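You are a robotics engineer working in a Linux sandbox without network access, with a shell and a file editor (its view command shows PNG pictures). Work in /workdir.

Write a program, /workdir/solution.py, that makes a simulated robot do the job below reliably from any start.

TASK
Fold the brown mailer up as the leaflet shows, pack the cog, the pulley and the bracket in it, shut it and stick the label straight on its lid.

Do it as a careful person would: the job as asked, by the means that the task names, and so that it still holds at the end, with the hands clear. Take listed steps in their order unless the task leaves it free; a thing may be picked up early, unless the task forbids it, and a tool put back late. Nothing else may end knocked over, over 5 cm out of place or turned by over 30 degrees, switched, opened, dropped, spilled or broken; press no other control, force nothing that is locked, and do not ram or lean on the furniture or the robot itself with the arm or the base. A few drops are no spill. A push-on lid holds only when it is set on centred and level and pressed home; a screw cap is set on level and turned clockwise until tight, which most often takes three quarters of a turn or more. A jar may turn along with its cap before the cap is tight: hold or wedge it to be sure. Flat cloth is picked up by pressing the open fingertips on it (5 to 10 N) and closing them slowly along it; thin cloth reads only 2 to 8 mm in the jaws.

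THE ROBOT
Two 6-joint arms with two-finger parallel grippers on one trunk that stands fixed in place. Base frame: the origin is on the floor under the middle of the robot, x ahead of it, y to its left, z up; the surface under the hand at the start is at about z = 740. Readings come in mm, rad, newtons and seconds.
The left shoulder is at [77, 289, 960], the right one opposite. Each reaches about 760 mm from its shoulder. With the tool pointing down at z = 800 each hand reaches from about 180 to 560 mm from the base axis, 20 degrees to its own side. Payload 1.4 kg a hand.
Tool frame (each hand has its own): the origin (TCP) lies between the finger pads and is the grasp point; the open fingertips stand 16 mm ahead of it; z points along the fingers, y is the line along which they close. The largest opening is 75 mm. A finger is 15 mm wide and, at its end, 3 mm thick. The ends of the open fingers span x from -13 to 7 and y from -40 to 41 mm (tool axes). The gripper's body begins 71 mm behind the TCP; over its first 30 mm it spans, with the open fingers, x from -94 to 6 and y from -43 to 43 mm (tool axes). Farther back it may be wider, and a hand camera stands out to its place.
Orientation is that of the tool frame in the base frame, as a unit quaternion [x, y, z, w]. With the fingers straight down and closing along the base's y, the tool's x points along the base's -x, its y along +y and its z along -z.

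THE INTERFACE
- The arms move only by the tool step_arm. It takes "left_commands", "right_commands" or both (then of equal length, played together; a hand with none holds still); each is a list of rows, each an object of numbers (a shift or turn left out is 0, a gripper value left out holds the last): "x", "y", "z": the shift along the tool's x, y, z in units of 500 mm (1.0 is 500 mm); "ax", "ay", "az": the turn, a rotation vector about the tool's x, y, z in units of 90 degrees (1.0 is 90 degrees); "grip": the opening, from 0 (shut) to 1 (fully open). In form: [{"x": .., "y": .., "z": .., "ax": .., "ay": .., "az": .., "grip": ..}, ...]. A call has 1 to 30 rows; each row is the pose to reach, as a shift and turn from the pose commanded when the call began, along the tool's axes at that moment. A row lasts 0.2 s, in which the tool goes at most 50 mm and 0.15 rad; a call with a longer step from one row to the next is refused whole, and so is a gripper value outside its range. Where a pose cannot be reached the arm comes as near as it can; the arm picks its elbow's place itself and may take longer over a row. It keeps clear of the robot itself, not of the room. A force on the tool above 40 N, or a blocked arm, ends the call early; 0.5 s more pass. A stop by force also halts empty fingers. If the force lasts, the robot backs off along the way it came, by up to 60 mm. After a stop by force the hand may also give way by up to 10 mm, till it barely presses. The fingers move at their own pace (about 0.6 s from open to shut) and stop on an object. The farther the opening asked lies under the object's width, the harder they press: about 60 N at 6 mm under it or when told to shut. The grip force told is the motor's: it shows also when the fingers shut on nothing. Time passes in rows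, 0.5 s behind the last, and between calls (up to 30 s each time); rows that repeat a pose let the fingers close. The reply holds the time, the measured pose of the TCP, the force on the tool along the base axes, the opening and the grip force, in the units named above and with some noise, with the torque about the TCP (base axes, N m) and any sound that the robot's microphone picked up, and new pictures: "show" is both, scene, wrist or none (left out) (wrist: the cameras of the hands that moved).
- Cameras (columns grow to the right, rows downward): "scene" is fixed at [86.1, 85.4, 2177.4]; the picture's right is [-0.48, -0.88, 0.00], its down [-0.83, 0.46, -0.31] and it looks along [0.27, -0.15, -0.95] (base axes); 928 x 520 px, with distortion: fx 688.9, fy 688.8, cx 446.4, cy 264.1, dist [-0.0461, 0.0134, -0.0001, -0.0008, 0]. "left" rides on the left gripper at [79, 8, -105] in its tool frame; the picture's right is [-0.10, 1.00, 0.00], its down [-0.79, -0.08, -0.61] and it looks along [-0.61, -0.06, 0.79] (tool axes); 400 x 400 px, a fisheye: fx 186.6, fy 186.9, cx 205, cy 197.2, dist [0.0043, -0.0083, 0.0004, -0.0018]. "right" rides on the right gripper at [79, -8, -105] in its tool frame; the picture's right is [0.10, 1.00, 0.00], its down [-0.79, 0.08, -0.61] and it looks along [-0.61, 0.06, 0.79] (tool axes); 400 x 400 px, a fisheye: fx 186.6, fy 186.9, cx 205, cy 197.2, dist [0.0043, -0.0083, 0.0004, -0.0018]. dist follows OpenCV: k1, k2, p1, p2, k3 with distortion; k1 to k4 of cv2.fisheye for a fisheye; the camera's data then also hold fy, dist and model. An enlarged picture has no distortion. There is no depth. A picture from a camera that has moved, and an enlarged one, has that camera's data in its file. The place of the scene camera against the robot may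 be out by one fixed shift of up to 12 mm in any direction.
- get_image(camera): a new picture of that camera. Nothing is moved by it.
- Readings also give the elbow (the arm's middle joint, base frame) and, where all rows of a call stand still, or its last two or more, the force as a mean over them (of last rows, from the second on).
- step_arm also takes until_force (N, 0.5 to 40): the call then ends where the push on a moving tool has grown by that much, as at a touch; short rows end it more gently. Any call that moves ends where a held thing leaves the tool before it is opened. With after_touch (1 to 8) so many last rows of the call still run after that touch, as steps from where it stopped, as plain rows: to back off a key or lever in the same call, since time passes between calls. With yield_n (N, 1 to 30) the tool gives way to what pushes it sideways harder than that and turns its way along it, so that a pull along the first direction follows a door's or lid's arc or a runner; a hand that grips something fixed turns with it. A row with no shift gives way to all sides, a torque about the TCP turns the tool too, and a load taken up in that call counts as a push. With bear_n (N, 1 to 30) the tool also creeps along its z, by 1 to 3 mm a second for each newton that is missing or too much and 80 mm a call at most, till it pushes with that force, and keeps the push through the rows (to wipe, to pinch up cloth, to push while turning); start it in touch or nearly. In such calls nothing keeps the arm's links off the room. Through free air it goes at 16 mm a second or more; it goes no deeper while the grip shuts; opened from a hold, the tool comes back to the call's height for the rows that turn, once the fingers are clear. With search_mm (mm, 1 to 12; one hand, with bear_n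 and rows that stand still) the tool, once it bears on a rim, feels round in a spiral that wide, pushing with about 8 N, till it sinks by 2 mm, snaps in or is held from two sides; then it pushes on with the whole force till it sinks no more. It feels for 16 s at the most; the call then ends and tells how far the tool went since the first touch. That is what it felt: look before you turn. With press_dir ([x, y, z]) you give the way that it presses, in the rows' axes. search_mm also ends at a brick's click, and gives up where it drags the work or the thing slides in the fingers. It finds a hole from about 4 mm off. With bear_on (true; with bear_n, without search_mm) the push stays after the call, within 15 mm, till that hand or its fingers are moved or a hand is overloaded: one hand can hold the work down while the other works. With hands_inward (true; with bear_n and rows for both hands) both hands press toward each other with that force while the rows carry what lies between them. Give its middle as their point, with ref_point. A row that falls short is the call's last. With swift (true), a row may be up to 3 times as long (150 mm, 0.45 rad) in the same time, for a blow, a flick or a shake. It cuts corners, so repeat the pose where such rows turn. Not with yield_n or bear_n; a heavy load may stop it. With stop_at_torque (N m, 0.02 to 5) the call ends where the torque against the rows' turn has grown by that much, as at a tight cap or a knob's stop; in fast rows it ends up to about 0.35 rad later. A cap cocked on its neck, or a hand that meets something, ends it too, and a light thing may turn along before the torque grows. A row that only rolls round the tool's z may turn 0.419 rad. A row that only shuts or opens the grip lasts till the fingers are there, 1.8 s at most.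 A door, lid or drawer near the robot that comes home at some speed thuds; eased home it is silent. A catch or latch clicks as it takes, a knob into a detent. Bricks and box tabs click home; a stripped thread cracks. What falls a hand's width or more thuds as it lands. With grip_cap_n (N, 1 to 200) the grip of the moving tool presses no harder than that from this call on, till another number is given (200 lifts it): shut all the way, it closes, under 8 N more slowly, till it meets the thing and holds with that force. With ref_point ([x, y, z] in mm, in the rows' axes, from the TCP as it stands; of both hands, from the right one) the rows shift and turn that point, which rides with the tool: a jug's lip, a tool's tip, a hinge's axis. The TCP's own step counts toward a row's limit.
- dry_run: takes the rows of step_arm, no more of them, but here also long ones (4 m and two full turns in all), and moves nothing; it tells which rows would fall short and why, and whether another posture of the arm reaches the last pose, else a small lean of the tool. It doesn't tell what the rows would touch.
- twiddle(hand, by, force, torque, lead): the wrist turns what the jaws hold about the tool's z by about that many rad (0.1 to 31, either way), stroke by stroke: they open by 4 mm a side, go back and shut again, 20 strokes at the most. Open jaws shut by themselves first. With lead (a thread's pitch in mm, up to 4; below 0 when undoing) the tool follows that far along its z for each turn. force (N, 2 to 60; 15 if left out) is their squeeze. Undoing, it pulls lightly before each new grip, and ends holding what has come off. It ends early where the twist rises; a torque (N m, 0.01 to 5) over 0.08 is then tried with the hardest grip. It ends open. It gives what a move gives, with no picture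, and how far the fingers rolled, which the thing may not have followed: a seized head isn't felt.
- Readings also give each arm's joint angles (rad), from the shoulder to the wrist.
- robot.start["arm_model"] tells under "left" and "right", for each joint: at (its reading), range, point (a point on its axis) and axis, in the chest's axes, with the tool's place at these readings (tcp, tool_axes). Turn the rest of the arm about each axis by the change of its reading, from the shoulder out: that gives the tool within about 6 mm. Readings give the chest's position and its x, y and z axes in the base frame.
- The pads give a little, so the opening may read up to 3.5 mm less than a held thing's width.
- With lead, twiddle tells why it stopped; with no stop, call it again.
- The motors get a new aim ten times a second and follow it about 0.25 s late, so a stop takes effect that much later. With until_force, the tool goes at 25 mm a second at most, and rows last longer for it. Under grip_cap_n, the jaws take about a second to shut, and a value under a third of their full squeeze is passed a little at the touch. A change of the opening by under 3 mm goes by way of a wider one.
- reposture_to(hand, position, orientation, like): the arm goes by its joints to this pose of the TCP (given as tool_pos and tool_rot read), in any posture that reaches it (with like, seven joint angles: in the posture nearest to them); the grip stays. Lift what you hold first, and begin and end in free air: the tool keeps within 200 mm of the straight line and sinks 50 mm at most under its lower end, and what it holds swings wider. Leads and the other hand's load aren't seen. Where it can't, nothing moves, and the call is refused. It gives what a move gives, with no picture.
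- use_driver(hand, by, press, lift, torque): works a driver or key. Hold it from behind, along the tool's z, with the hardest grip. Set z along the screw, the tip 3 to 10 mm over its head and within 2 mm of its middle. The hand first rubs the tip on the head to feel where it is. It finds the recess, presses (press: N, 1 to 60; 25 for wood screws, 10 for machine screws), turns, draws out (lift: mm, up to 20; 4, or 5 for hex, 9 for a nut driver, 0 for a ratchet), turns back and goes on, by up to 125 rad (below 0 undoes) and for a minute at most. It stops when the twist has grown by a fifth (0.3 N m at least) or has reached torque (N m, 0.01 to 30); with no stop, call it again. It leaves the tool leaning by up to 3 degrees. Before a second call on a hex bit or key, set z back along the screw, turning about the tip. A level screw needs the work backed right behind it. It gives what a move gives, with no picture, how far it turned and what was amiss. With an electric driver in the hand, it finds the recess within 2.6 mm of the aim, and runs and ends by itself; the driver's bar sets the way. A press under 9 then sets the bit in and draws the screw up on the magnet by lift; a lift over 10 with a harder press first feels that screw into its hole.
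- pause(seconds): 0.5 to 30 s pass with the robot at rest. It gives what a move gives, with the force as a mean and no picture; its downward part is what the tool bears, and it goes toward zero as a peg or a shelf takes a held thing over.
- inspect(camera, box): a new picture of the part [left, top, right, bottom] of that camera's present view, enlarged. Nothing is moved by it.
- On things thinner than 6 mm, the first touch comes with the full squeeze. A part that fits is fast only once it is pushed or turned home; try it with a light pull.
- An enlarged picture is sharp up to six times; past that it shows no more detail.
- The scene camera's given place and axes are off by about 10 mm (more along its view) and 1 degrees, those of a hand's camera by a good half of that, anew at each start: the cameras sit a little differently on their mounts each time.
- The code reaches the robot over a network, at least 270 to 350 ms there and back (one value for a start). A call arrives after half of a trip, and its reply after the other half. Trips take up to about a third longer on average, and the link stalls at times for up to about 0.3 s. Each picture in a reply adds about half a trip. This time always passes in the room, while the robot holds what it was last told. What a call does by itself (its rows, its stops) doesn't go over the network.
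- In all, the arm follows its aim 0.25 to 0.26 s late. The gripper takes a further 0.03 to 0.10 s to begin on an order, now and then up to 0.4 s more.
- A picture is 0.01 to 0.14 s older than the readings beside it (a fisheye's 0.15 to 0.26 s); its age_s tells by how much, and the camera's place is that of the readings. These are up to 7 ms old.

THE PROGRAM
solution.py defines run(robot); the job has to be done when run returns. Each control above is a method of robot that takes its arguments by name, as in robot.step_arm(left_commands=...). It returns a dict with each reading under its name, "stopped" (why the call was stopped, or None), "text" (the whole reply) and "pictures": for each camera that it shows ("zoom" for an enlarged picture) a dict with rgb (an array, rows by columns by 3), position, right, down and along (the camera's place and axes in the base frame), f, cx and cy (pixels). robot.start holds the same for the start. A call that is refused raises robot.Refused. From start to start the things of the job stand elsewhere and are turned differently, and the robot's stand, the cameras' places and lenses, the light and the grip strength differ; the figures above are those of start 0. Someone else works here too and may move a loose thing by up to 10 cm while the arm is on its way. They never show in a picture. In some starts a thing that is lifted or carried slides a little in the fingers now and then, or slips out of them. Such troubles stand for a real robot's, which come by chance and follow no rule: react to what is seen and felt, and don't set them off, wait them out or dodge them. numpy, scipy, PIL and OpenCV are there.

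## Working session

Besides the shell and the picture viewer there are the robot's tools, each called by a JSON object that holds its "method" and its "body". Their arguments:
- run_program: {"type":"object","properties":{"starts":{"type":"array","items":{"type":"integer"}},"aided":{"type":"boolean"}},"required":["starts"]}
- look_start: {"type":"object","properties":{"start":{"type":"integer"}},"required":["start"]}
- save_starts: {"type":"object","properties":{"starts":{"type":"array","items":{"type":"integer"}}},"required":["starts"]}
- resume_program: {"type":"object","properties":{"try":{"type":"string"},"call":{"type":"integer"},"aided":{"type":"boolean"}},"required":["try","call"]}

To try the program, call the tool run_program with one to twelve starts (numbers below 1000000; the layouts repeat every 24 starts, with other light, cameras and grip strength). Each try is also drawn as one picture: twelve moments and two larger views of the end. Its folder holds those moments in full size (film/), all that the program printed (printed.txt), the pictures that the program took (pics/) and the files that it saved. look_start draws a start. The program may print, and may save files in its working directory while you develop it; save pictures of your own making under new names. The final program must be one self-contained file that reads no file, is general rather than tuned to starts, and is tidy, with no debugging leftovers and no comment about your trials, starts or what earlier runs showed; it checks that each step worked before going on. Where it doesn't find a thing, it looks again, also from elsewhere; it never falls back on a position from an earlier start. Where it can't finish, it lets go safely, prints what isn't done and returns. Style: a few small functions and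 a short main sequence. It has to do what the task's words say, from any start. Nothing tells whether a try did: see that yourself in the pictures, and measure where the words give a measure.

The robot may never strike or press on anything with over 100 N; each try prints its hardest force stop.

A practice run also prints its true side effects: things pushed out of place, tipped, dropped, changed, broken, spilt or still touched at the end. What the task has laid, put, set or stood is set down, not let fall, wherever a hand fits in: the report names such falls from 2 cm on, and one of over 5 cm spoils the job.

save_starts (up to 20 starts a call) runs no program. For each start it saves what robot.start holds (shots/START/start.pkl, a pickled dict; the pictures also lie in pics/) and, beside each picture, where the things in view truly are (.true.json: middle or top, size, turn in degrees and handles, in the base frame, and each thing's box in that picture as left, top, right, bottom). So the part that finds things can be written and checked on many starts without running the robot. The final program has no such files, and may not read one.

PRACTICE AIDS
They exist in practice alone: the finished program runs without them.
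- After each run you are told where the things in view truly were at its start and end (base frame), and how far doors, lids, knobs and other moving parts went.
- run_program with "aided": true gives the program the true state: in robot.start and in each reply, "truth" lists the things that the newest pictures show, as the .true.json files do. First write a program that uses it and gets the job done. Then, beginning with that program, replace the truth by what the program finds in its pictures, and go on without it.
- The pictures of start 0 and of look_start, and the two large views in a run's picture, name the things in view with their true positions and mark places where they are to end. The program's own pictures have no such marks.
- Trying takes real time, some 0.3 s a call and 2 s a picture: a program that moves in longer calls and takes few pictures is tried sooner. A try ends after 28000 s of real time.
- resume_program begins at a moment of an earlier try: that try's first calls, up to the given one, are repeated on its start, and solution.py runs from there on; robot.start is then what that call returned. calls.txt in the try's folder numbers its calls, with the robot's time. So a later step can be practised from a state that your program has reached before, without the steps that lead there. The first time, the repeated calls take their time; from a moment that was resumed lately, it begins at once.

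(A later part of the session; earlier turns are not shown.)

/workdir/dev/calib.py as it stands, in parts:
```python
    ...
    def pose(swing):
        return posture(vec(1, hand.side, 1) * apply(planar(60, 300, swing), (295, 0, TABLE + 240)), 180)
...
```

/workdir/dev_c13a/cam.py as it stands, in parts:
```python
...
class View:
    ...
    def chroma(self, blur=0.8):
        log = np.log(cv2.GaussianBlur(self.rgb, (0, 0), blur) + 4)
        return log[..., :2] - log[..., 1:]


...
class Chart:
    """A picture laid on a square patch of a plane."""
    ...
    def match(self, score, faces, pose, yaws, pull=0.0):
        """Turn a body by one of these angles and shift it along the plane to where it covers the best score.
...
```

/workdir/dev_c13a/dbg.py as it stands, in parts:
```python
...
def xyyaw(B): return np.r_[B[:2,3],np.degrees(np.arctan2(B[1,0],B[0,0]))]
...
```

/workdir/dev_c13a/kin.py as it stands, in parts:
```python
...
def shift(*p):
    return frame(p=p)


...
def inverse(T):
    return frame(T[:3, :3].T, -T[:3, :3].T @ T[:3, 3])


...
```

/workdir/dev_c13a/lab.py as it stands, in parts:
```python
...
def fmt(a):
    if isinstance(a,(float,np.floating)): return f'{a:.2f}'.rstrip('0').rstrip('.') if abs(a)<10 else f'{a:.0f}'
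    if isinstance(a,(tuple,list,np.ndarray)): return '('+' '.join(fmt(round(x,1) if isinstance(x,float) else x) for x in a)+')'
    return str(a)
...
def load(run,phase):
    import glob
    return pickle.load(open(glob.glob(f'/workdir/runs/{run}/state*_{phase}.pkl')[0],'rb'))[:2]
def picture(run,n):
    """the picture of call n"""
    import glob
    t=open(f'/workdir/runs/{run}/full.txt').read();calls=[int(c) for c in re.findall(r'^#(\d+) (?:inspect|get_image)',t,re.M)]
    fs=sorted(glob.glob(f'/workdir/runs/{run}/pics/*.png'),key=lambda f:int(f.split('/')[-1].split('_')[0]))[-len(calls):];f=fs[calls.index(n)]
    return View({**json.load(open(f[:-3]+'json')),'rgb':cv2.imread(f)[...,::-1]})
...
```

{"method": "run_program", "body": {"starts": [87,2008,21,94,53,15], "aided": true}}

```text
start 87: the program ran to its end; ended at 1222 s after 607 calls; force stops 0; side effects: none; picture: runs/109_start87/film.png
truly, at the start (base frame, mm): brown mailer middle [440.0, 85.0, 741.0], turned 75.0 degrees; cog middle [484.0, 491.0, 748.0], turned 59.0 degrees; brown mailer inside top [437.0, 86.0, 743.0], turned 75.0 degrees; pulley middle [592.0, 281.0, 748.0], turned 159.0 degrees; bracket middle [433.0, 369.0, 748.0], turned -175.0 degrees; label middle [543.0, -345.0, 815.0], turned -90.0 degrees; brown mailer left back ear middle [329.0, -2.0, 741.0], turned to 0.0 degrees (shut 90.0, open 0.0); brown mailer left lid wing middle [249.0, 26.0, 741.0], turned to 0.0 degrees (shut 90.0, open 0.0); brown mailer right lid wing middle [306.0, 233.0, 741.0], turned to 0.0 degrees (shut 90.0, open 0.0); brown mailer right back ear middle [389.0, 215.0, 741.0], turned to 0.0 degrees (shut 90.0, open 0.0); brown mailer left wall top middle [397.0, -74.0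, 741.0], turned to -0.0 degrees (shut 90.0, open 0.0); brown mailer left inner wall middle [387.0, -110.0, 741.0], turned to -0.0 degrees (shut 90.0, open 0.0); brown mailer left outer wall middle [407.0, -38.0, 741.0], turned to -0.0 degrees (shut 90.0, open 0.0); brown mailer lid middle [277.0, 130.0, 741.0], turned to -0.0 degrees (shut 90.0, open 0.0); brown mailer back wall middle [358.0, 107.0, 741.0], turned to -0.0 degrees (shut 90.0, open 0.0); brown mailer tuck flap middle [200.0, 151.0, 741.0], turned to -0.0 degrees (shut 90.0, open 0.0)
truly, at the end (base frame, mm): brown mailer middle [419.0, 69.0, 741.0], turned -91.0 degrees; cog middle [422.0, 20.0, 751.0], turned 14.0 degrees; brown mailer inside top [423.0, 69.0, 743.0], turned -91.0 degrees; pulley middle [450.0, 64.0, 751.0], turned 166.0 degrees; bracket middle [416.0, 110.0, 751.0], turned 89.0 degrees; label middle [415.0, 48.0, 809.0], turned -89.0 degrees
truly, parts that move: brown mailer left back ear turns from 90 (shut) to 0 (open) degrees: 0 at the start, -6.7 to 152.4 on the way, 89.5 at the end; brown mailer left lid wing turns from 90 (shut) to 0 (open) degrees: 0 at the start, -1.5 to 165.9 on the way, 89.1 at the end; brown mailer right lid wing turns from 90 (shut) to 0 (open) degrees: 0 at the start, -1.6 to 165.8 on the way, 89.5 at the end; brown mailer right back ear turns from 90 (shut) to 0 (open) degrees: 0 at the start, -17.1 to 143 on the way, 89.5 at the end; brown mailer left wall top turns from 90 (shut) to 0 (open) degrees: -0 at the start, -0 to 93.7 on the way, 89.3 at the end; brown mailer left inner wall turns from 90 (shut) to 0 (open) degrees: -0 at the start, -0.1 to 122 on the way, 90.1 at the end; brown mailer left outer wall turns from 90 (shut) to 0 (open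) degrees: -0 at the start, -1 to 90.3 on the way, 89.6 at the end; brown mailer lid turns from 90 (shut) to 0 (open) degrees: -0 at the start, -1.9 to 91.9 on the way, 91.5 at the end

start 2008: the program ran to its end; ended at 718 s after 366 calls; force stops 0; side effects: post box is still touched; post box right side is still touched; post box right front ear is still touched; picture: runs/109_start2008/film.png
truly, at the start (base frame, mm): brown mailer middle [458.0, 58.0, 741.0], turned -92.0 degrees; cog middle [418.0, 403.0, 748.0], turned 28.0 degrees; brown mailer inside top [462.0, 58.0, 743.0], turned -92.0 degrees; pulley middle [625.0, 269.0, 748.0], turned -12.0 degrees; bracket middle [310.0, 348.0, 748.0], turned 162.0 degrees; label middle [567.0, -311.0, 815.0], turned -91.0 degrees; brown mailer left front ear middle [378.0, 174.0, 741.0], turned to -0.0 degrees (shut 90.0, open 0.0); brown mailer left wall top middle [464.0, 223.0, 741.0], turned to -0.0 degrees (shut 90.0, open 0.0); brown mailer left inner wall middle [465.0, 259.0, 741.0], turned to -0.0 degrees (shut 90.0, open 0.0); brown mailer left outer wall middle [463.0, 186.0, 741.0], turned to -0.0 degrees (shut 90.0, open 0.0); brown mailer right front ear middle [371.0, -51.0, 741.0], turned to -0.0 degrees (shut 90.0, open 0.0); brown mailer front wall middle [373.0, 61.0, 741.0], turned to 0.0 degrees (shut 90.0, open 0.0); brown mailer right outer wall middle [454.0, -69.0, 741.0], turned to -0.0 degrees (shut 90.0, open 0.0); brown mailer right wall top middle [453.0, -106.0, 741.0], turned to -0.0 degrees (shut 90.0, open 0.0); brown mailer left back ear middle [546.0, 168.0, 741.0], turned to 0.0 degrees (shut 90.0, open 0.0); brown mailer right inner wall middle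 [452.0, -143.0, 741.0], turned to -0.0 degrees (shut 90.0, open 0.0)
truly, at the end (base frame, mm): brown mailer middle [414.0, 119.0, 741.0], turned -86.0 degrees; cog middle [425.0, 450.0, 748.0], turned 35.0 degrees; brown mailer inside top [418.0, 119.0, 743.0], turned -86.0 degrees; pulley middle [630.0, 417.0, 748.0], turned 0.0 degrees; bracket middle [388.0, 552.0, 748.0], turned 153.0 degrees; label middle [567.0, -311.0, 815.0], turned -91.0 degrees; brown mailer right back ear middle [458.0, 26.0, 778.0], turned to 76.8 degrees (shut 90.0, open 0.0); brown mailer right outer wall middle [422.0, -8.0, 743.0], turned to 2.7 degrees (shut 90.0, open 0.0); brown mailer right front ear middle [379.0, 8.0, 776.0], turned to 37.5 degrees (shut 90.0, open 0.0); brown mailer right wall top middle [425.0, -46.0, 746.0], turned to 14.7 degrees (shut 90.0, open 0.0); brown mailer right inner wall middle [426.0, -60.0, 778.0], turned to 53.1 degrees (shut 90.0, open 0.0); brown mailer back wall middle [474.0, 123.0, 775.0], turned to 76.4 degrees (shut 90.0, open 0.0); brown mailer front wall middle [358.0, 115.0, 775.0], turned to 82.1 degrees (shut 90.0, open 0.0); brown mailer right lid wing middle [500.0, 17.0, 856.0], turned to -1.4 degrees (shut 90.0, open 0.0); brown mailer left front ear middle [346.0, 227.0, 773.0], turned to -13.6 degrees (shut 90.0, open 0.0); brown mailer lid middle [493.0, 124.0, 856.0], turned to 0.7 degrees (shut 90.0, open 0.0)
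truly, parts that move: brown mailer left front ear turns from 90 (shut) to 0 (open) degrees: -0 at the start, -32.3 to -0 on the way, -13.6 at the end; brown mailer left wall top turns from 90 (shut) to 0 (open) degrees: -0 at the start, -0 to 21.9 on the way, 7.6 at the end; brown mailer left inner wall turns from 90 (shut) to 0 (open) degrees: -0 at the start, -0.1 to 68.7 on the way, 35.4 at the end; brown mailer left outer wall turns from 90 (shut) to 0 (open) degrees: -0 at the start, -0.5 to 5 on the way, 0 at the end; brown mailer right front ear turns from 90 (shut) to 0 (open) degrees: -0 at the start, -32.3 to 116.7 on the way, 37.5 at the end; brown mailer front wall turns from 90 (shut) to 0 (open) degrees: 0 at the start, 0 to 149 on the way, 82.1 at the end; brown mailer right outer wall turns from 90 (shut) to 0 (open) degrees: -0 at the start, -0.1 to 24.2 on the way, 2.7 at the end; brown mailer right wall top turns from 90 (shut) to 0 (open) degrees: -0 at the start, -0 to 36.6 on the way, 14.7 at the end

start 21: the program ran to its end; ended at 1101 s after 542 calls; force stops 0; side effects: none; picture: runs/109_start21/film.png
truly, at the start (base frame, mm): brown mailer middle [497.0, -53.0, 741.0], turned 11.0 degrees; cog middle [587.0, 398.0, 748.0], turned -176.0 degrees; brown mailer inside top [496.0, -49.0, 743.0], turned 11.0 degrees; pulley middle [577.0, 224.0, 748.0], turned 125.0 degrees; bracket middle [421.0, 369.0, 748.0], turned -121.0 degrees; label middle [545.0, -365.0, 815.0], turned -92.0 degrees; brown mailer left inner wall middle [299.0, -90.0, 741.0], turned to -0.0 degrees (shut 90.0, open 0.0); brown mailer left wall top middle [335.0, -84.0, 741.0], turned to -0.0 degrees (shut 90.0, open 0.0); brown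 mailer left outer wall middle [372.0, -77.0, 741.0], turned to -0.0 degrees (shut 90.0, open 0.0); brown mailer left front ear middle [402.0, -157.0, 741.0], turned to -0.0 degrees (shut 90.0, open 0.0); brown mailer left back ear middle [371.0, 9.0, 741.0], turned to 0.0 degrees (shut 90.0, open 0.0); brown mailer front wall middle [513.0, -137.0, 741.0], turned to 0.0 degrees (shut 90.0, open 0.0); brown mailer left lid wing middle [361.0, 93.0, 741.0], turned to 0.0 degrees (shut 90.0, open 0.0); brown mailer back wall middle [481.0, 31.0, 741.0], turned to -0.0 degrees (shut 90.0, open 0.0); brown mailer lid middle [466.0, 113.0, 741.0], turned to -0.0 degrees (shut 90.0, open 0.0); brown mailer right front ear middle [623.0, -115.0, 741.0], turned to -0.0 degrees (shut 90.0, open 0.0)
truly, at the end (base frame, mm): brown mailer middle [405.0, 43.0, 741.0], turned -89.0 degrees; cog middle [411.0, -3.0, 751.0], turned -171.0 degrees; brown mailer inside top [409.0, 43.0, 743.0], turned -89.0 degrees; pulley middle [436.0, 45.0, 751.0], turned 137.0 degrees; bracket middle [419.0, 89.0, 751.0], turned -77.0 degrees; label middle [404.0, 19.0, 809.0], turned -89.0 degrees
truly, parts that move: brown mailer left inner wall turns from 90 (shut) to 0 (open) degrees: -0 at the start, -0.1 to 121.3 on the way, 98.5 at the end; brown mailer left wall top turns from 90 (shut) to 0 (open) degrees: -0 at the start, -0.1 to 84 on the way, 80.8 at the end; brown mailer left outer wall turns from 90 (shut) to 0 (open) degrees: -0 at the start, -0.4 to 90.4 on the way, 89.7 at the end; brown mailer left front ear turns from 90 (shut) to 0 (open) degrees: -0 at the start, -29.9 to 172 on the way, 89.4 at the end; brown mailer left back ear turns from 90 (shut) to 0 (open) degrees: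 0 at the start, -6.5 to 155.2 on the way, 89.5 at the end; brown mailer front wall turns from 90 (shut) to 0 (open) degrees: 0 at the start, 0 to 148.3 on the way, 84.5 at the end; brown mailer left lid wing turns from 90 (shut) to 0 (open) degrees: 0 at the start, -1.5 to 166.9 on the way, 89.2 at the end; brown mailer back wall turns from 90 (shut) to 0 (open) degrees: -0 at the start, -0.3 to 145 on the way, 91.1 at the end

start 94: the program ran to its end; ended at 1085 s after 558 calls; force stops 0; side effects: none; picture: runs/109_start94/film.png
truly, at the start (base frame, mm): brown mailer middle [536.0, 82.0, 741.0], turned 143.0 degrees; cog middle [551.0, 510.0, 748.0], turned 37.0 degrees; brown mailer inside top [534.0, 79.0, 743.0], turned 143.0 degrees; pulley middle [325.0, 352.0, 748.0], turned -128.0 degrees; bracket middle [612.0, 414.0, 748.0], turned 67.0 degrees; label middle [538.0, -260.0, 815.0], turned -90.0 degrees; brown mailer right inner wall middle [374.0, 202.0, 741.0], turned to -0.0 degrees (shut 90.0, open 0.0); brown mailer right wall top middle [404.0, 180.0, 741.0], turned to -0.0 degrees (shut 90.0, open 0.0); brown mailer right outer wall middle [434.0, 158.0, 741.0], turned to -0.0 degrees (shut 90.0, open 0.0); brown mailer tuck flap middle [387.0, -119.0, 741.0], turned to -0.0 degrees (shut 90.0, open 0.0); label feeder middle [581.0, -260.0, 777.0], turned -90.0 degrees; brown mailer right front ear middle [496.0, 216.0, 741.0], turned to -0.0 degrees (shut 90.0, open 0.0); brown mailer right back ear middle [395.0, 82.0, 741.0], turned to 0.0 degrees (shut 90.0, open 0.0); brown mailer right lid wing middle [349.0, 10.0, 741.0], turned to 0.0 degrees (shut 90.0, open 0.0); brown mailer left lid wing middle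 [521.0, -118.0, 741.0], turned to 0.0 degrees (shut 90.0, open 0.0); brown mailer lid middle [435.0, -54.0, 741.0], turned to -0.0 degrees (shut 90.0, open 0.0)
truly, at the end (base frame, mm): brown mailer middle [416.0, 135.0, 741.0], turned -91.0 degrees; cog middle [421.0, 90.0, 751.0], turned -6.0 degrees; brown mailer inside top [420.0, 135.0, 743.0], turned -91.0 degrees; pulley middle [446.0, 133.0, 751.0], turned -151.0 degrees; bracket middle [410.0, 177.0, 751.0], turned 100.0 degrees; label middle [408.0, 115.0, 809.0], turned -90.0 degrees; brown mailer left wall top middle [417.0, 225.0, 810.0], turned to 87.0 degrees (shut 90.0, open 0.0); brown mailer left front ear middle [387.0, 225.0, 775.0], turned to 89.4 degrees (shut 90.0, open 0.0)
truly, parts that move: brown mailer right inner wall turns from 90 (shut) to 0 (open) degrees: -0 at the start, -0.1 to 120.4 on the way, 93.7 at the end; brown mailer right wall top turns from 90 (shut) to 0 (open) degrees: -0 at the start, -0.1 to 89.8 on the way, 85.7 at the end; brown mailer right outer wall turns from 90 (shut) to 0 (open) degrees: -0 at the start, -0.1 to 90.3 on the way, 89.6 at the end; brown mailer tuck flap turns from 90 (shut) to 0 (open) degrees: -0 at the start, -0 to 122.6 on the way, 88.1 at the end; brown mailer right front ear turns from 90 (shut) to 0 (open) degrees: -0 at the start, -33.3 to 172 on the way, 89.6 at the end; brown mailer right back ear turns from 90 (shut) to 0 (open) degrees: 0 at the start, -16.4 to 146 on the way, 89.5 at the end; brown mailer right lid wing turns from 90 (shut) to 0 (open) degrees: 0 at the start, 0 to 166.3 on the way, 89.1 at the end; brown mailer left lid wing turns from 90 (shut) to 0 (open) degrees: 0 at the start, -2.5 to 169.3 on the way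, 93.1 at the end

start 53: the program ran to its end; ended at 1091 s after 534 calls; force stops 0; side effects: none; picture: runs/109_start53/film.png
truly, at the start (base frame, mm): brown mailer middle [427.0, 176.0, 741.0], turned -114.0 degrees; cog middle [339.0, 399.0, 748.0], turned 60.0 degrees; brown mailer inside top [430.0, 174.0, 743.0], turned -114.0 degrees; pulley middle [293.0, 308.0, 748.0], turned -72.0 degrees; bracket middle [265.0, 411.0, 748.0], turned -67.0 degrees; label middle [478.0, -354.0, 815.0], turned -72.0 degrees; brown mailer right inner wall middle [344.0, -8.0, 741.0], turned to -0.0 degrees (shut 90.0, open 0.0); brown mailer right wall top middle [359.0, 26.0, 741.0], turned to -0.0 degrees (shut 90.0, open 0.0); brown mailer right front ear middle [304.0, 107.0, 741.0], turned to -0.0 degrees (shut 90.0, open 0.0); brown mailer front wall middle [349.0, 211.0, 741.0], turned to 0.0 degrees (shut 90.0, open 0.0); brown mailer right outer wall middle [375.0, 60.0, 741.0], turned to -0.0 degrees (shut 90.0, open 0.0); brown mailer left front ear middle [396.0, 313.0, 741.0], turned to -0.0 degrees (shut 90.0, open 0.0); brown mailer right back ear middle [457.0, 39.0, 741.0], turned to 0.0 degrees (shut 90.0, open 0.0); brown mailer left outer wall middle [479.0, 292.0, 741.0], turned to -0.0 degrees (shut 90.0, open 0.0); brown mailer left wall top middle [494.0, 327.0, 741.0], turned to -0.0 degrees (shut 90.0, open 0.0); brown mailer left inner wall middle [509.0, 360.0, 741.0], turned to -0.0 degrees (shut 90.0, open 0.0)
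truly, at the end (base frame, mm): brown mailer middle [402.0, 75.0, 741.0], turned -91.0 degrees; brown mailer inside top [406.0, 75.0, 743.0], turned -91.0 degrees; pulley middle [432.0, 68.0, 751.0], turned -76.0 degrees; bracket middle [421.0, 117.0, 751.0], turned -87.0 degrees; label middle [396.0, 57.0, 809.0], turned -91.0 degrees
truly, parts that move: brown mailer right inner wall turns from 90 (shut) to 0 (open) degrees: -0 at the start, -0 to 121.2 on the way, 92.9 at the end; brown mailer right wall top turns from 90 (shut) to 0 (open) degrees: -0 at the start, -0 to 90 on the way, 86.5 at the end; brown mailer right front ear turns from 90 (shut) to 0 (open) degrees: -0 at the start, -31 to 172 on the way, 89.6 at the end; brown mailer front wall turns from 90 (shut) to 0 (open) degrees: 0 at the start, 0 to 148.4 on the way, 87.6 at the end; brown mailer right outer wall turns from 90 (shut) to 0 (open) degrees: -0 at the start, -0.1 to 90.4 on the way, 89.6 at the end; brown mailer left front ear turns from 90 (shut) to 0 (open) degrees: -0 at the start, -31 to 172 on the way, 89.4 at the end; brown mailer right back ear turns from 90 (shut) to 0 (open) degrees: 0 at the start, -18.6 to 153.7 on the way, 89.5 at the end; brown mailer left outer wall turns from 90 (shut) to 0 (open) degrees: -0 at the start, -0.5 to 90.3 on the way, 89.6 at the end

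start 15: the program ran to its end; ended at 1173 s after 572 calls; force stops 0; side effects: none; picture: runs/109_start15/film.png
truly, at the start (base frame, mm): brown mailer middle [440.0, 84.0, 741.0], turned 75.0 degrees; cog middle [484.0, 491.0, 748.0], turned 59.0 degrees; brown mailer inside top [437.0, 85.0, 743.0], turned 75.0 degrees; pulley middle [593.0, 281.0, 748.0], turned 159.0 degrees; bracket middle [434.0, 369.0, 748.0], turned -175.0 degrees; label middle [543.0, -345.0, 815.0], turned -90.0 degrees; brown mailer left back ear middle [329.0, -2.0, 741.0], turned to 0.0 degrees (shut 90.0, open 0.0); brown mailer left lid wing middle [249.0, 26.0, 741.0], turned to 0.0 degrees (shut 90.0, open 0.0); brown mailer left wall top middle [397.0, -75.0, 741.0], turned to -0.0 degrees (shut 90.0, open 0.0); brown mailer left inner wall middle [387.0, -110.0, 741.0], turned to -0.0 degrees (shut 90.0, open 0.0); brown mailer left outer wall middle [406.0, -39.0, 741.0], turned to -0.0 degrees (shut 90.0, open 0.0); brown mailer lid middle [277.0, 129.0, 741.0], turned to -0.0 degrees (shut 90.0, open 0.0); brown mailer back wall middle [358.0, 107.0, 741.0], turned to -0.0 degrees (shut 90.0, open 0.0); brown mailer tuck flap middle [200.0, 151.0, 741.0], turned to -0.0 degrees (shut 90.0, open 0.0); brown mailer left front ear middle [491.0, -47.0, 741.0], turned to -0.0 degrees (shut 90.0, open 0.0); brown mailer front wall middle [523.0, 62.0, 741.0], turned to 0.0 degrees (shut 90.0, open 0.0)
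truly, at the end (base frame, mm): brown mailer middle [417.0, 92.0, 741.0], turned -90.0 degrees; cog middle [422.0, 46.0, 751.0], turned 32.0 degrees; brown mailer inside top [421.0, 92.0, 743.0], turned -90.0 degrees; pulley middle [445.0, 91.0, 751.0], turned 173.0 degrees; bracket middle [411.0, 133.0, 751.0], turned 106.0 degrees; label middle [415.0, 70.0, 809.0], turned -90.0 degrees
truly, parts that move: brown mailer left back ear turns from 90 (shut) to 0 (open) degrees: 0 at the start, -6.5 to 152.8 on the way, 89.5 at the end; brown mailer left lid wing turns from 90 (shut) to 0 (open) degrees: 0 at the start, -3.1 to 166.9 on the way, 90.6 at the end; brown mailer left wall top turns from 90 (shut) to 0 (open) degrees: -0 at the start, -0 to 94.9 on the way, 90.3 at the end; brown mailer left inner wall turns from 90 (shut) to 0 (open) degrees: -0 at the start, -0.1 to 120.4 on the way, 89.1 at the end; brown mailer left outer wall turns from 90 (shut) to 0 (open) degrees: -0 at the start, -0.4 to 90.3 on the way, 89.6 at the end; brown mailer lid turns from 90 (shut) to 0 (open) degrees: -0 at the start, -1.7 to 91.8 on the way, 91.5 at the end; brown mailer back wall turns from 90 (shut) to 0 (open) degrees: -0 at the start, -0.3 to 145.1 on the way, 91.1 at the end; brown mailer tuck flap turns from 90 (shut) to 0 (open) degrees: -0 at the start, -0 to 122.9 on the way, 88 at the end
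```

```bash
cd /workdir; for s in 87 21 94 53 15; do echo "-- $s"; grep -E "label |lid at|FAIL|STOP|extra" runs/109_start$s/log.txt | grep -v "left the tool" | cut -c1-110 | tr '\n' ';'; echo; done; echo; sed -n '/== lay_out/,$p' runs/109_start2008/log.txt | cut -c1-220
```

```text
-- 87
#373 extra look 0.47 0.74;#558 lid at (0 0 68);#560 label way 35 15 -90 0.65;#570 lid at (0 0.1 70);#571 label False (1.6 -0) -0.5 -0.31 0.84 0.81;#574 label True (0.8 6.4) -0 -1.24 0.93 0.79;#585 lid at (0 -0.1 68);#602 lid at (0 -0.2 68);#603 label False (2.4 -7.2) 3.5 1.6 0.97 1;#606 label True (-2.4 -2.4) -0.5 1.65 0.93 1;
-- 21
#54 found label (3.9 -1.8 -0.6) 0.96;#493 lid at (0 0.6 68);#495 label way 35 15 -90 0.65;#505 lid at (0 1.2 68);#506 label False (-3.2 2.4) -0 -0.25 0.89 0.8;#509 label True (-1.6 4) -0.5 0.16 0.93 0.8;#520 lid at (0 -7.4 68);#537 lid at (0 0.7 68);#538 label False (4.8 -4) 3.5 0.01 0.95 1;#541 label True (-0.8 -3.2) -3.5 -0.11 0.95 1;
-- 94
#508 lid at (0 -1 65);#510 label way 35 15 -90 0.65;#520 lid at (0 -0.9 67);#521 label False (-0.8 -0.8) -0.5 -0.64 0.91 0.95;#524 label True (0 8) -0 -0.29 0.94 0.8;#535 lid at (0 -3.2 68);#552 lid at (0 -1.4 66);#553 label False (-1.6 -10) 0.5 0.69 0.95 1;#557 label True (-7.2 -3.2) -3.5 0.63 0.92 1;
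-- 53
#484 lid at (0 -0.7 67);#486 label way 45 -15 -90 0.4;#496 lid at (0 -0.4 67);#497 label False (-0.8 0.8) 0 0.46 0.91 0.93;#501 label True (2.4 9.6) 0 -0.1 0.93 0.82;#512 lid at (0 -0.6 68);#529 lid at (0 -1.3 67);#530 label False (-5.6 -7.2) -0.5 -0.12 0.97 1;#533 label True (-6.4 -0.8) -3.5 -0.15 0.95 1;
-- 15
#61 found label (1.6 4.7 1.9) 0.96;#523 lid at (0 -0.9 66);#525 label way 35 15 -90 0.65;#535 lid at (0 -0.7 66);#536 label False (-1.6 2.4) 0 0.56 0.91 0.9;#539 label True (-2.4 6.4) 4 0.31 0.92 0.81;#550 lid at (0 -0.7 66);#567 lid at (0 -0.5 65);#568 label False (-0.8 -4.8) -0.5 -0.1 0.96 1;#571 label True (-3.2 -1.6) -3.5 -0.11 0.94 1;

#203 == lay_out
#206 crease_walls   
#210 lift_flap   
#221 start_walls RI=34 RT=10 ERR (1.7 -0.3 0.2) 
#225 lift_flap   
#242 start_walls LI=40 LT=9 front=27 ERR (1.6 -0.2 0.2) !LI-37 
#255 start_walls LI=42 LT=7 Y=33 Z=6 back=41 tilt=6 ERR (-12 0.5 0.1) 
#257 crease_walls LI=40 X=413 Y=96 back=34 yaw=-89 ERR (-11 1.2 -0.1) 
#257 == crease_walls
#261 overbend_front LI=36 LO=2 X=411 Z=0 tilt=0 yaw=-87  
#267 overbend_front LFE=-18 LO=0 RFE=-18 front=82  
#282 overbend_back LBE=-7 LFE=-13 LI=42 LT=8 RBE=-7 RFE=-14 X=409 Y=98 back=145 lid=1 yaw=-89  
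#285 raise_walls LI=36  
#285 == raise_walls
#290 make_side X=415 Y=113 back=75 front=90 ERR (0.1 -2.3 1) 
#296 fold_ear RBE=77 Y=115 back=72 ERR (2.4 -1.4 0.5) 
#302 fold_ear RFE=61 ERR (1.7 0.5 -0.1) 
#307 raise_side LBE=-4 LO=3 RO=24 RT=15 X=417 Y=111 Z=5 tilt=3 yaw=-91 ERR (-10 0.3 -0) 
#314 lock_side LO=0 RBE=64 RFE=37 RI=56 RO=5 X=419 Y=117 Z=0 front=80 tilt=0 ERR (4 -0.3 0) !RBE+25 !RO+85 !RFE+52 !RT+20 !RI+55 
#325 lock_side RBE=60 RFE=43 X=413 Y=105 back=80 front=76 yaw=-85 ERR (1.8 -0.8 0.1) !RBE+28 !RO+86 !RFE+44 !RT+20 !RI+56 
#340 lock_side RFE=42 RI=54 X=416 Y=117 back=74 front=80 ERR (16 -0.5 0.7) !RO+89 !RBE+27 !RFE+45 !RT+20 !RI+56 0.63
#355 extra look 0.53 0.86
#355 lock_side RBE=50 RFE=48 RO=0 RW=-1 X=414 Y=120 back=81 front=74 tuck=2  !RO+90 !RBE+37 !RT+20 !RFE+39 !RI+57 
#366 FAIL main:65 right_side steps:324 make_side steps:300 lock_side arm.Failed: the right wall does not lock 
```

```bash
cd /workdir; sed -n '/^def leave_handle/,$p' dev/steps.py
```

```text
def leave_handle(box, hand):
    box.move(hand, Step(grip=25), handle(0, 0, 48), handle(0, 0, 55) @ shift(0, 0, -70))


def start_walls(box):
    """Start the front and back creases: one hand holds the wall down, the other tips the floor up by a side flap."""
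    left, right = box.rig.hands
    lift_flap(box, right, left)
    leave_handle(box, right)
    box.release(left, 60)
    box.look(right_top=12, right_inner=32)
    lift_flap(box, left, right)
    grasp = handle(5, -20)
    regrip(box, left, grasp)
    box.release(right, 30)
    box.press(right, posture((30, -85, 3), 0, 25, 5, (6, 0, 0)), 0, HOLD)
    tip_over(box, left, grasp, 0, -58)
    tip_over(box, left, grasp, -58, -30)
    box.release(right, 100)
    tip_over(box, left, grasp, -30, 0)
    box.look(front=26)
    box.press(right, posture((55, 111, 3), 0, 35, 0, (6, 0, 0)), 0, HOLD, 60)
    regrip(box, left, handle(-20, 38))
    for grasp, first, top, rest, then in ((handle(-20, 38), 0, 60, 30, handle(-20, 80)),
                                          (handle(-20, 80), 30, 88, 46, handle(0, 20))):
        tip_over(box, left, grasp, first, top)
        tip_over(box, left, grasp, top, rest)
        regrip(box, left, tipped(rest) @ then)
    box.release(right, 20)
    box.move(right, posture((220, 113, 60), 0, 35, 0), shift(190, 0, 150) @ FLOOR_HOLD)
    tip_over(box, left, handle(0, 20), 46, -4)
    box.expect(check=1)
    box.look(back=36, front=26, left_top=12, left_inner=36)
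    require(left.holds_card(), 'the side flap slipped from the fingers')


def against_handle(box, steps, **options):
    """The right hand pushes along the box's depth, and the left one, on the flap, takes the counter force."""
    left, right = box.rig.hands
    grasp, counter = handle(0, 0), []
    for step in steps:
        (x, y, z), (_, along, down) = apply(step.pose, step.part), step.push
        height = max(0, z + down * (HALF_DEPTH - y * np.sign(along)) / max(abs(along), 0.1))
        counter.append(Step(grasp, None, (0, -along * min(1, 0.4 + height / 40), 0), apply(inverse(grasp), (-x, y, height))))
    box.move_both({right: steps, left: counter}, **options)


def overbend_back(box):
    """Push the back wall far past upright from behind, so that it springs back to about a right angle."""
    left, right = box.rig.hands
    def behind(a, push=0.0):
        x, *lean = (np.interp(a, (58, 100, 125, 160), v)
                    for v in ((42, 50, 60, 60), (170, 187, 194, 192), (10, 40, 44, 43), (100, 82, 71, 58)))
        radius = np.interp(a, (62, 100, 125, 133), (186, 165, 88, 56))
        tip = arc(arc((x, HALF_DEPTH, 1.4), radius, a, EY), 3, a - 90, EY)
        return Step(pointing(tip, *lean, (6, 0, 0)), 0, arc(FREE, push / radius, a + 90, EY), FREE)
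    start = behind(53).pose
    box.move(right, shift(130, -130, 60) @ start, shift(115, 0, 0) @ start)
    box.expect(check=0)
    tip_over(box, left, handle(0, 0), 0, -30)
    box.peek('tilted')
    box.move(right, start, behind(60))
    tip_over(box, left, handle(0, 0), -30, 0)
    box.peek('flat')
    for a0, a1 in ((62, 100), (100, 125), (125, 133), (133, 146), (146, 152)):
        steps = [behind(a, np.interp(a, (50, 85, 133, 146, 152), (0, 220, 220, 550, 750))) for a in sweep(a0, a1)]
        against_handle(box, steps, speed=100)
        box.peek(a1, right, (0, 60, 0), (6, 0, 0), back=a1)
    against_handle(box, [behind(a, np.interp(a, (85, 150), (0, 150))) for a in sweep(150, 72, 6)])
    box.expect(check=1, back=87)
    box.move(right, shift(100, 0, 20) @ behind(72).pose, shift(190, 0, 150) @ FLOOR_HOLD)
    return box.is_bent('back', 82, 62, ABOVE, right)


def overbend_front(box):
    """Hook the front wall far past upright, so that it springs back to about a right angle."""
    left, right = box.rig.hands
    def hook(a, push=0.0):
        tip = arc(arc((55, -HALF_DEPTH, 0), WALL, a, -EY), -13, max(a, 70), -EY)
        return Step(posture(tip, 0, 25, 20, (0, 22, 0)), 44, arc(FREE, push, a + 90 + max(0, 45 - a), -EY))
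    box.press(right, REAR_HOLD, 0, HOLD, 60)
    leave_handle(box, left)
    box.look()
    box.move(left, Step(shift(0, -20, 60) @ hook(25).pose, 44), shift(0, -10, 0) @ hook(25).pose)
    box.expect(check=0)
    box.move(left, *(hook(a, np.interp(a, (25, 58, 140), (0, 4, 6.5))) for a in sweep(25, 140)), speed=60)
    box.peek('hook', left, part=(0, 22, 0), front=140)
    for a, f in ((148, 11), (153, 14)):
        box.move(left, hook(a, f), speed=60)
        box.peek('hook', left, part=(0, 22, 0))
    box.move(left, *(hook(a, np.interp(a, (80, 140), (0, 5))) for a in sweep(140, 76)), shift(0, -3, 60) @ hook(76).pose)
    box.expect(check=1, front=84)
    box.folds.update({'left front ear': -15, 'right front ear': -15})
    bent = box.is_bent('front', 81, 58, ABOVE, left)
    take_handle(box, left, handle(0, 0))
    box.release(right, 100)
    return bent


def fold_ear(box, hand, side):
    """Push an ear of the back wall (side 1) or of the front wall (side -1) well into the box. Tells whether it stays in."""
    name = hand.name + (' back ear' if side > 0 else ' front ear')
    leans = ((168, 165), (33, 40), (-34, -32)) if side > 0 else ((155, 180), (42, 48), (-25, -22))
    def at(a, push=0.0):
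        tip = arc((EAR_FOLD, side * 55.5, 23), 38, a - 7, EX, -side * EY)
        return Step(pointing(tip, *(np.interp(a, (0, 135), v) for v in leans)), 0,
                    arc(-EZ * push * np.interp(a, (70, 130), (0, 0.8)), push, a + 90, EX, -side * EY))
    start = shift(0, min(0, side * 6), 0) @ at(-28).pose
    box.move(hand, Step(shift(45, 0, 66) @ start @ frame(turn(EZ, 15)), 0), shift(22, 0, 12) @ start, start)
    box.expect(check=0)
    last = 158 if side > 0 else 140
    for a0, a1 in ((-5, 110), (110, last)):
        box.move(hand, *(at(a, np.interp(a, (0, 20, 60, 140), (0, 1.5, 1.8, 3.3))) for a in sweep(a0, a1)), speed=50)
        box.peek(a1, hand, (-hand.side * 40, side * 50, 0), **{name: a1})
    box.move(hand, *(at(a, np.interp(a, (80, 140), (0, 2.5))) for a in sweep(last, 55, 20)))
    box.expect(check=1, **{name: 77})
    box.move(hand, shift(40, 0, 60) @ at(55).pose @ frame(turn(EZ, 12)))
    return box.is_bent(name, 79 if side > 0 else 91, 50, ABOVE, hand)


def raise_side(box, hand):
    def carried(a):
        return shift(*arc((HALF_LENGTH - 168, 0, 0), 74.8, a, EX)) @ handle(-10, 25, np.interp(a, (0, 88), (50, 102)))
    n, c = hand.name, (-hand.side * 90, 0, 0)  #D
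    box.expect(check=0)
    take_handle(box, hand, carried(0))
    box.move(hand, *map(carried, sweep(0, 88)), speed=80)
    box.peek('raised', hand, c, **{n + '_outer': 80})
    box.move(hand, *map(carried, sweep(88, 50)), Step(grip=30), shift(0, 0, 40) @ carried(50))
    box.look(**{hand.name + '_outer': 40})


def straddle(x, z, opening, tilt, push=FREE, lean=27, y=-12):
    return Step(about(vec(x, y, z), EX, lean) @ posture((x, y, z), -90, 0, -tilt, (6, opening / 2, 0)), opening, vec(*push))


def palm(opening, force):
    """The hand astride the rolled wall, pressing its top with the palm."""
    x = min(90, 98 - opening / 2)
    return Step(straddle(x, 10, 0, 0, FREE, 42, 19).pose, opening, -force * EZ, (6, x - 90, -87))


def roll_side(box, hand):
    """Roll the side flap over the ears and down into the box, with a finger on either side of the wall."""
    def over(a):
        tip = arc(arc((HALF_LENGTH, 0, 0), 74.8, a, EX), 45, a + np.interp(a, (48, 90), (36, 62)), EX)
        return straddle(*tip[::2], 60, min(40, a + 6))
    n, c = hand.name, (-hand.side * 80, 0, 0)  #D
    box.move(hand, straddle(210, 150, 60, 20), straddle(200, 80, 60, 30))
    box.move(hand, *map(over, sweep(26, 90)), straddle(48, 76, 52, 25, (0, 0, -2), 30, -5),
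             straddle(50, 52, 46, 10, (0, 0, -1.5), 38, 10), speed=60)
    box.peek('over', hand, c, (6, 22, 0), **{n + '_outer': 90, n + '_back_ear': 90, n + '_front_ear': 90})
    box.move(hand, straddle(52, 30, 46, 0, (0, 0, -2), 40, 18), palm(46, 1), palm(46, 6), speed=40)
    box.folds.update({f'{hand.name} {part}': a for part, a in zip(SIDE_PANELS, (90, 35, 110, 90, 90))})
    box.peek('astride', hand, c, (6, 0, 0))


def front_hold(height, angle=90):
    return about(vec(0, -HALF_DEPTH, CARD / 2), EX, 90 - angle) @ posture((55, -HALF_DEPTH, height), 0, 33, 0, (6, 0, 0))


def hold_front(box, hand, station=None, angle=90, force=13):
    """Pinch the front wall upright, slide the box to a station if one is given, and bear down on it."""
    for _ in attempts('the front wall cannot be pinched'):
        box.move(hand, Step(shift(50, 0, 0) @ front_hold(130, 82), 44), front_hold(90, 82))
        box.move(hand, front_hold(42, 84), Step(front_hold(42, min(angle, 86)), 8), *SHUT, speed=80)
        if hand.holds_card():
            break
        leave_front(box, hand)
        box.look()
    if station is not None:
        carry(box, hand, station)
    box.move(hand, Step(front_hold(42, angle), None, -force * EZ), speed=80)


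def leave_front(box, hand):
    box.move(hand, Step(push=FREE), Step(grip=26), Step(), shift(25, 0, 0) @ front_hold(90, 84), speed=80)
    box.move(hand, shift(110, 0, 0) @ front_hold(150, 84))


def behind_lid(a, push=0.0):
    return Step(pointing(arc((52, HALF_DEPTH + 3, 1), 185, a, EY), 170, 25, 100, (6, 0, 0)), 0, -push * EY)


def hold_back(box, hand):
    start = behind_lid(55).pose
    box.move(hand, Step(shift(140, -130, 60) @ start, 0), shift(110, 0, 0) @ start, behind_lid(57))
    box.expect(check=0)
    box.move(hand, behind_lid(75, 0.2), behind_lid(92, 0.6), speed=60)
    box.peek('back', hand, (0, 70, 0), (6, 0, 0))


def leave_back(box, hand):
    box.move(hand, behind_lid(65), shift(110, 0, 20) @ behind_lid(65).pose, shift(140, -130, 60) @ behind_lid(55).pose)
    box.expect(check=1, back=83)


def press_home(box, hand):
    """Squeeze the rolled wall shut and press it down till its tab clicks into the floor."""
    c = (-hand.side * 80, 0, 0)  #D
    clicks = box.rig.clicks
    box.move(hand, palm(hand.grip, 2), palm(10, 2), palm(12, 13), speed=40)
    box.peek('closed', hand, c, (6, 0, 0))
    for force, opening in ((20, 12), (24, 10), (27, 12), (27, 10)):
        if box.rig.clicks == clicks:
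            box.move(hand, palm(6, force), Step(), Step(), palm(opening, force), Step(), Step(), speed=40)
            box.peek(force, hand, c, (6, 0, 0))
    box.move(hand, palm(14, 6), speed=80)
    return box.rig.clicks > clicks


def lock_side(box, hand, helper):
    """The tab only goes in while the front and back walls stand upright, so the helper holds them in turn."""
    for hold, leave, opening in 2 * ((hold_back, leave_back, 46), (hold_front, leave_front, 20)):
        box.move(hand, palm(opening, 6), speed=60)
        box.look()
        hold(box, helper)
        locked = press_home(box, hand)
        leave(box, helper)
        if locked:
            box.folds.update({f'{hand.name} {part}': 90.0 for part in SIDE_PANELS})
            return
    raise Failed(f'the {hand.name} wall does not lock')


def leave_side(box, hand):
    box.move(hand, palm(24, 0), straddle(75, 30, 30, 0, FREE, 38, 8), straddle(75, 100, 30, 0, FREE, 35, -20), speed=80)
    box.move(hand, straddle(180, 160, 30, 0, FREE, 20, -60))


def seat_side(box, hand):
    """Bear once more on a locked wall, which goes fully down only when the box is square."""
    box.move(hand, straddle(180, 160, 30, 0, FREE, 20, -60), straddle(75, 100, 30, 0, FREE, 35, -20))
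    box.move(hand, straddle(75, 30, 30, 0, FREE, 38, 8), palm(24, 0), palm(24, 20), Step(), Step(), speed=50)
    leave_side(box, hand)


def make_side(box, hand, helper):
    hold_front(box, helper, box.table.upright)
    box.folds['front'] = 90.0
    box.look()
    for side in (1, -1):
        repeat(f'a {hand.name} ear does not fold in', fold_ear, box, hand, side)
    raise_side(box, hand)
    roll_side(box, hand)
    leave_front(box, helper)
    lock_side(box, hand, helper)
    leave_side(box, hand)
```

```bash
cd /workdir; grep -h " raise_side" runs/109_*/log.txt runs/101_*/log.txt | sed -E 's/#[0-9]+ raise_side//; s/(L|R)(BE|FE|I|T|W)=[-0-9]+ //g' | tr '\n' ';' | cut -c1-1500; echo; sed -n '/^def handle/,/^def leave_handle/p' dev/steps.py; cat > t76.py <<'E'
from t64 import *
r='109_start2008'
ims=[cv2.resize(np.uint8(picture(r,n).rgb[...,::-1]),(400,400),interpolation=cv2.INTER_AREA) for n in (302,307,314)]
cv2.imwrite('v/m.png',np.hstack(ims))
box,_=load('109_start21','stick_label');v=picture('109_start21',538);v.pose=box.rig.scene_error@v.pose
near=box.pose@shift(*LABEL_SPOT)
chart, light = Chart(v, near, 90, 0.8), v.rgb.min(-1)
pale = chart.of((v.chroma().sum(-1) < 0.42) & (light > 0.6 * np.percentile(chart.of(light), 97)))
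pale = cv2.morphologyEx(pale, cv2.MORPH_CLOSE, np.ones((9, 9)))
score = np.where(pale > 0.5, 1, -chart.of(0.3 + 0.7 * (v.rgb[..., 0] > 75)))
for y in np.arange(-1,5,.5):
    p,m=chart.match(score,[LABEL],near,[y]);print(y,fmt(xyyaw(inverse(near)@p)),round(m,3),end='; ')
E
python t76.py
```

```text
 RO=76 X=419  !LT+18 ; LO=81  !LT+16 ; LO=3 RO=24 X=417 Y=111 Z=5 tilt=3 yaw=-91 ERR (-10 0.3 -0) ; RO=79  ;  ; RO=73 X=403  ; LO=79 front=91 ERR (2 0.6 0.1) !LI+58 ; RO=78  ; LO=83  ; RO=78  ; LO=83 X=416  ; RO=78  ; LO=79  ; RO=76  !LT+37 ; LO=79  !LT+35 ; RO=78  ; LO=78  !RT+12 ; RO=76  ; back=86  !LI+45 ; RO=76  ; LO=78  ; RO=76  ; LO=80  !RT+13 ; RO=76  ; LO=82 yaw=-90  ; RO=80  ; LO=2 back=86  ; RO=80  ; back=86  ; RO=79  ; LO=76 back=86  ; RO=79  ;  ;

def handle(y, pitch, slope=50):
    """The pose that pinches the raised end of the side flap."""
    return about(vec(168, 0, 1.4), EY, 90 - slope) @ posture((168, y, 48), -90, pitch)


def regrip(box, hand, pose):
    box.move(hand, Step(grip=12), pose, *SHUT)
    require(hand.holds_card(), 'the side flap slipped from the fingers')


def scoop_flap(box, hand, helper):
    """Bend a flat side flap up by pressing a finger against its edge, then reach under its end and pinch it."""
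    def edge(angle, radius, push=FREE, opening=44):
        return Step(posture(arc((166, 0, 0), radius, angle, EX), -90, 0, -9, (0, -opening / 2, 0)), opening, push)
    box.move(hand, edge(15, 82))
    box.move(hand, edge(0, 77), edge(0, 77, -3 * EZ), edge(0, 69.5, -3 * EZ), speed=40)
    box.move_both({hand: [Step(push=(-9, 0, -3))], helper: [Step(push=(-5, 0, -16))]}, speed=40)
    rising = [edge(a, 69.5, -arc(FREE, 9 * min(1, (95 - a) / 50), max(0, a - 10), EX)) for a in sweep(5, 68)]
    box.move(hand, *rising, edge(58, 72), speed=60)
    box.move_both({hand: [edge(30, 80), edge(5, 78), edge(7, 58)], helper: [Step(push=-15 * EZ)]}, speed=100)
    box.peek('under', hand, part=(0, -22, 0))
    box.move(hand, *(edge(a, 52) for a in sweep(15, 65)), edge(76, 52, -2 * EX, 22), Step(handle(0, 0, 76), 12, FREE),
             *SHUT, speed=60)


def lift_flap(box, hand, helper):
    """While the helper holds a side flap down, take its end and start both its creases, so that it stays up as a handle."""
    box.expect(check=0)
    for _ in attempts(f'the {hand.name} flap does not come up', 5):
        box.move_both({hand: [Step(posture((220, 0, 90), -90), 44)], helper: [Step(shift(120, 0, 90) @ FLAP_HOLD, 0)]})
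        box.press(helper, FLAP_HOLD, 0, 14)
        if box.has_stayed():
            scoop_flap(box, hand, helper)
            if hand.holds_card():
                break
        box.release(helper)
        box.look()
    box.move(hand, *(Step(shift(-2, 0, 4) @ handle(0, 0, a), None, (-4, 0, 8)) for a in (76, 86)), speed=60)
    box.move(hand, Step(push=FREE), *(handle(0, 0, a) for a in sweep(85, 50)))
    box.expect(**{hand.name + '_top': 20, hand.name + '_inner': 25})


def tipped(angle):
    """The floor tipped up about its back crease (above 0) or its front crease (below 0)."""
    return about(vec(0, np.copysign(HALF_DEPTH, angle), CARD / 2), -EX, angle)


def tip_over(box, hand, grasp, first, last):
    box.move(hand, *(tipped(a) @ grasp for a in sweep(first, last)), speed=80)


def carry(box, hand, target):
    """Slide the blank to a new place by its pinched flap."""
    grasp = inverse(box.pose) @ hand.goal
    box.rig.move(hand, *(blend(box.pose, target, t) @ grasp for t in np.linspace(0, 1, 5)), speed=80)
    box.pose = target


def take_handle(box, hand, grasp):
    for _ in attempts(f'the {hand.name} flap cannot be pinched'):
        box.move(hand, Step(handle(0, 0, 55) @ shift(0, 0, -70), 40), handle(0, 0, 45) @ shift(0, 0, -30))
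        box.move(hand, handle(0, 0, 45), Step(grip=15), grasp, *SHUT, speed=80)
        if hand.holds_card():
            return
        leave_handle(box, hand)
        box.look(**{hand.name + '_inner': 32})


def leave_handle(box, hand):
-1.0 (4.8 -4 -1) 0.921; -0.5 (4.8 -4 -0.5) 0.926; 0.0 (4 -4 -0) 0.937; 0.5 (4.8 -4 0.5) 0.945; 1.0 (4.8 -4 1) 0.94; 1.5 (4.8 -4 1.5) 0.946; 2.0 (4.8 -4 2) 0.946; 2.5 (4.8 -4 2.5) 0.937; 3.0 (4.8 -4 3) 0.937; 3.5 (4.8 -4 3.5) 0.954; 4.0 (4.8 -4.8 4) 0.936; 4.5 (4.8 -4.8 4.5) 0.931; 
```

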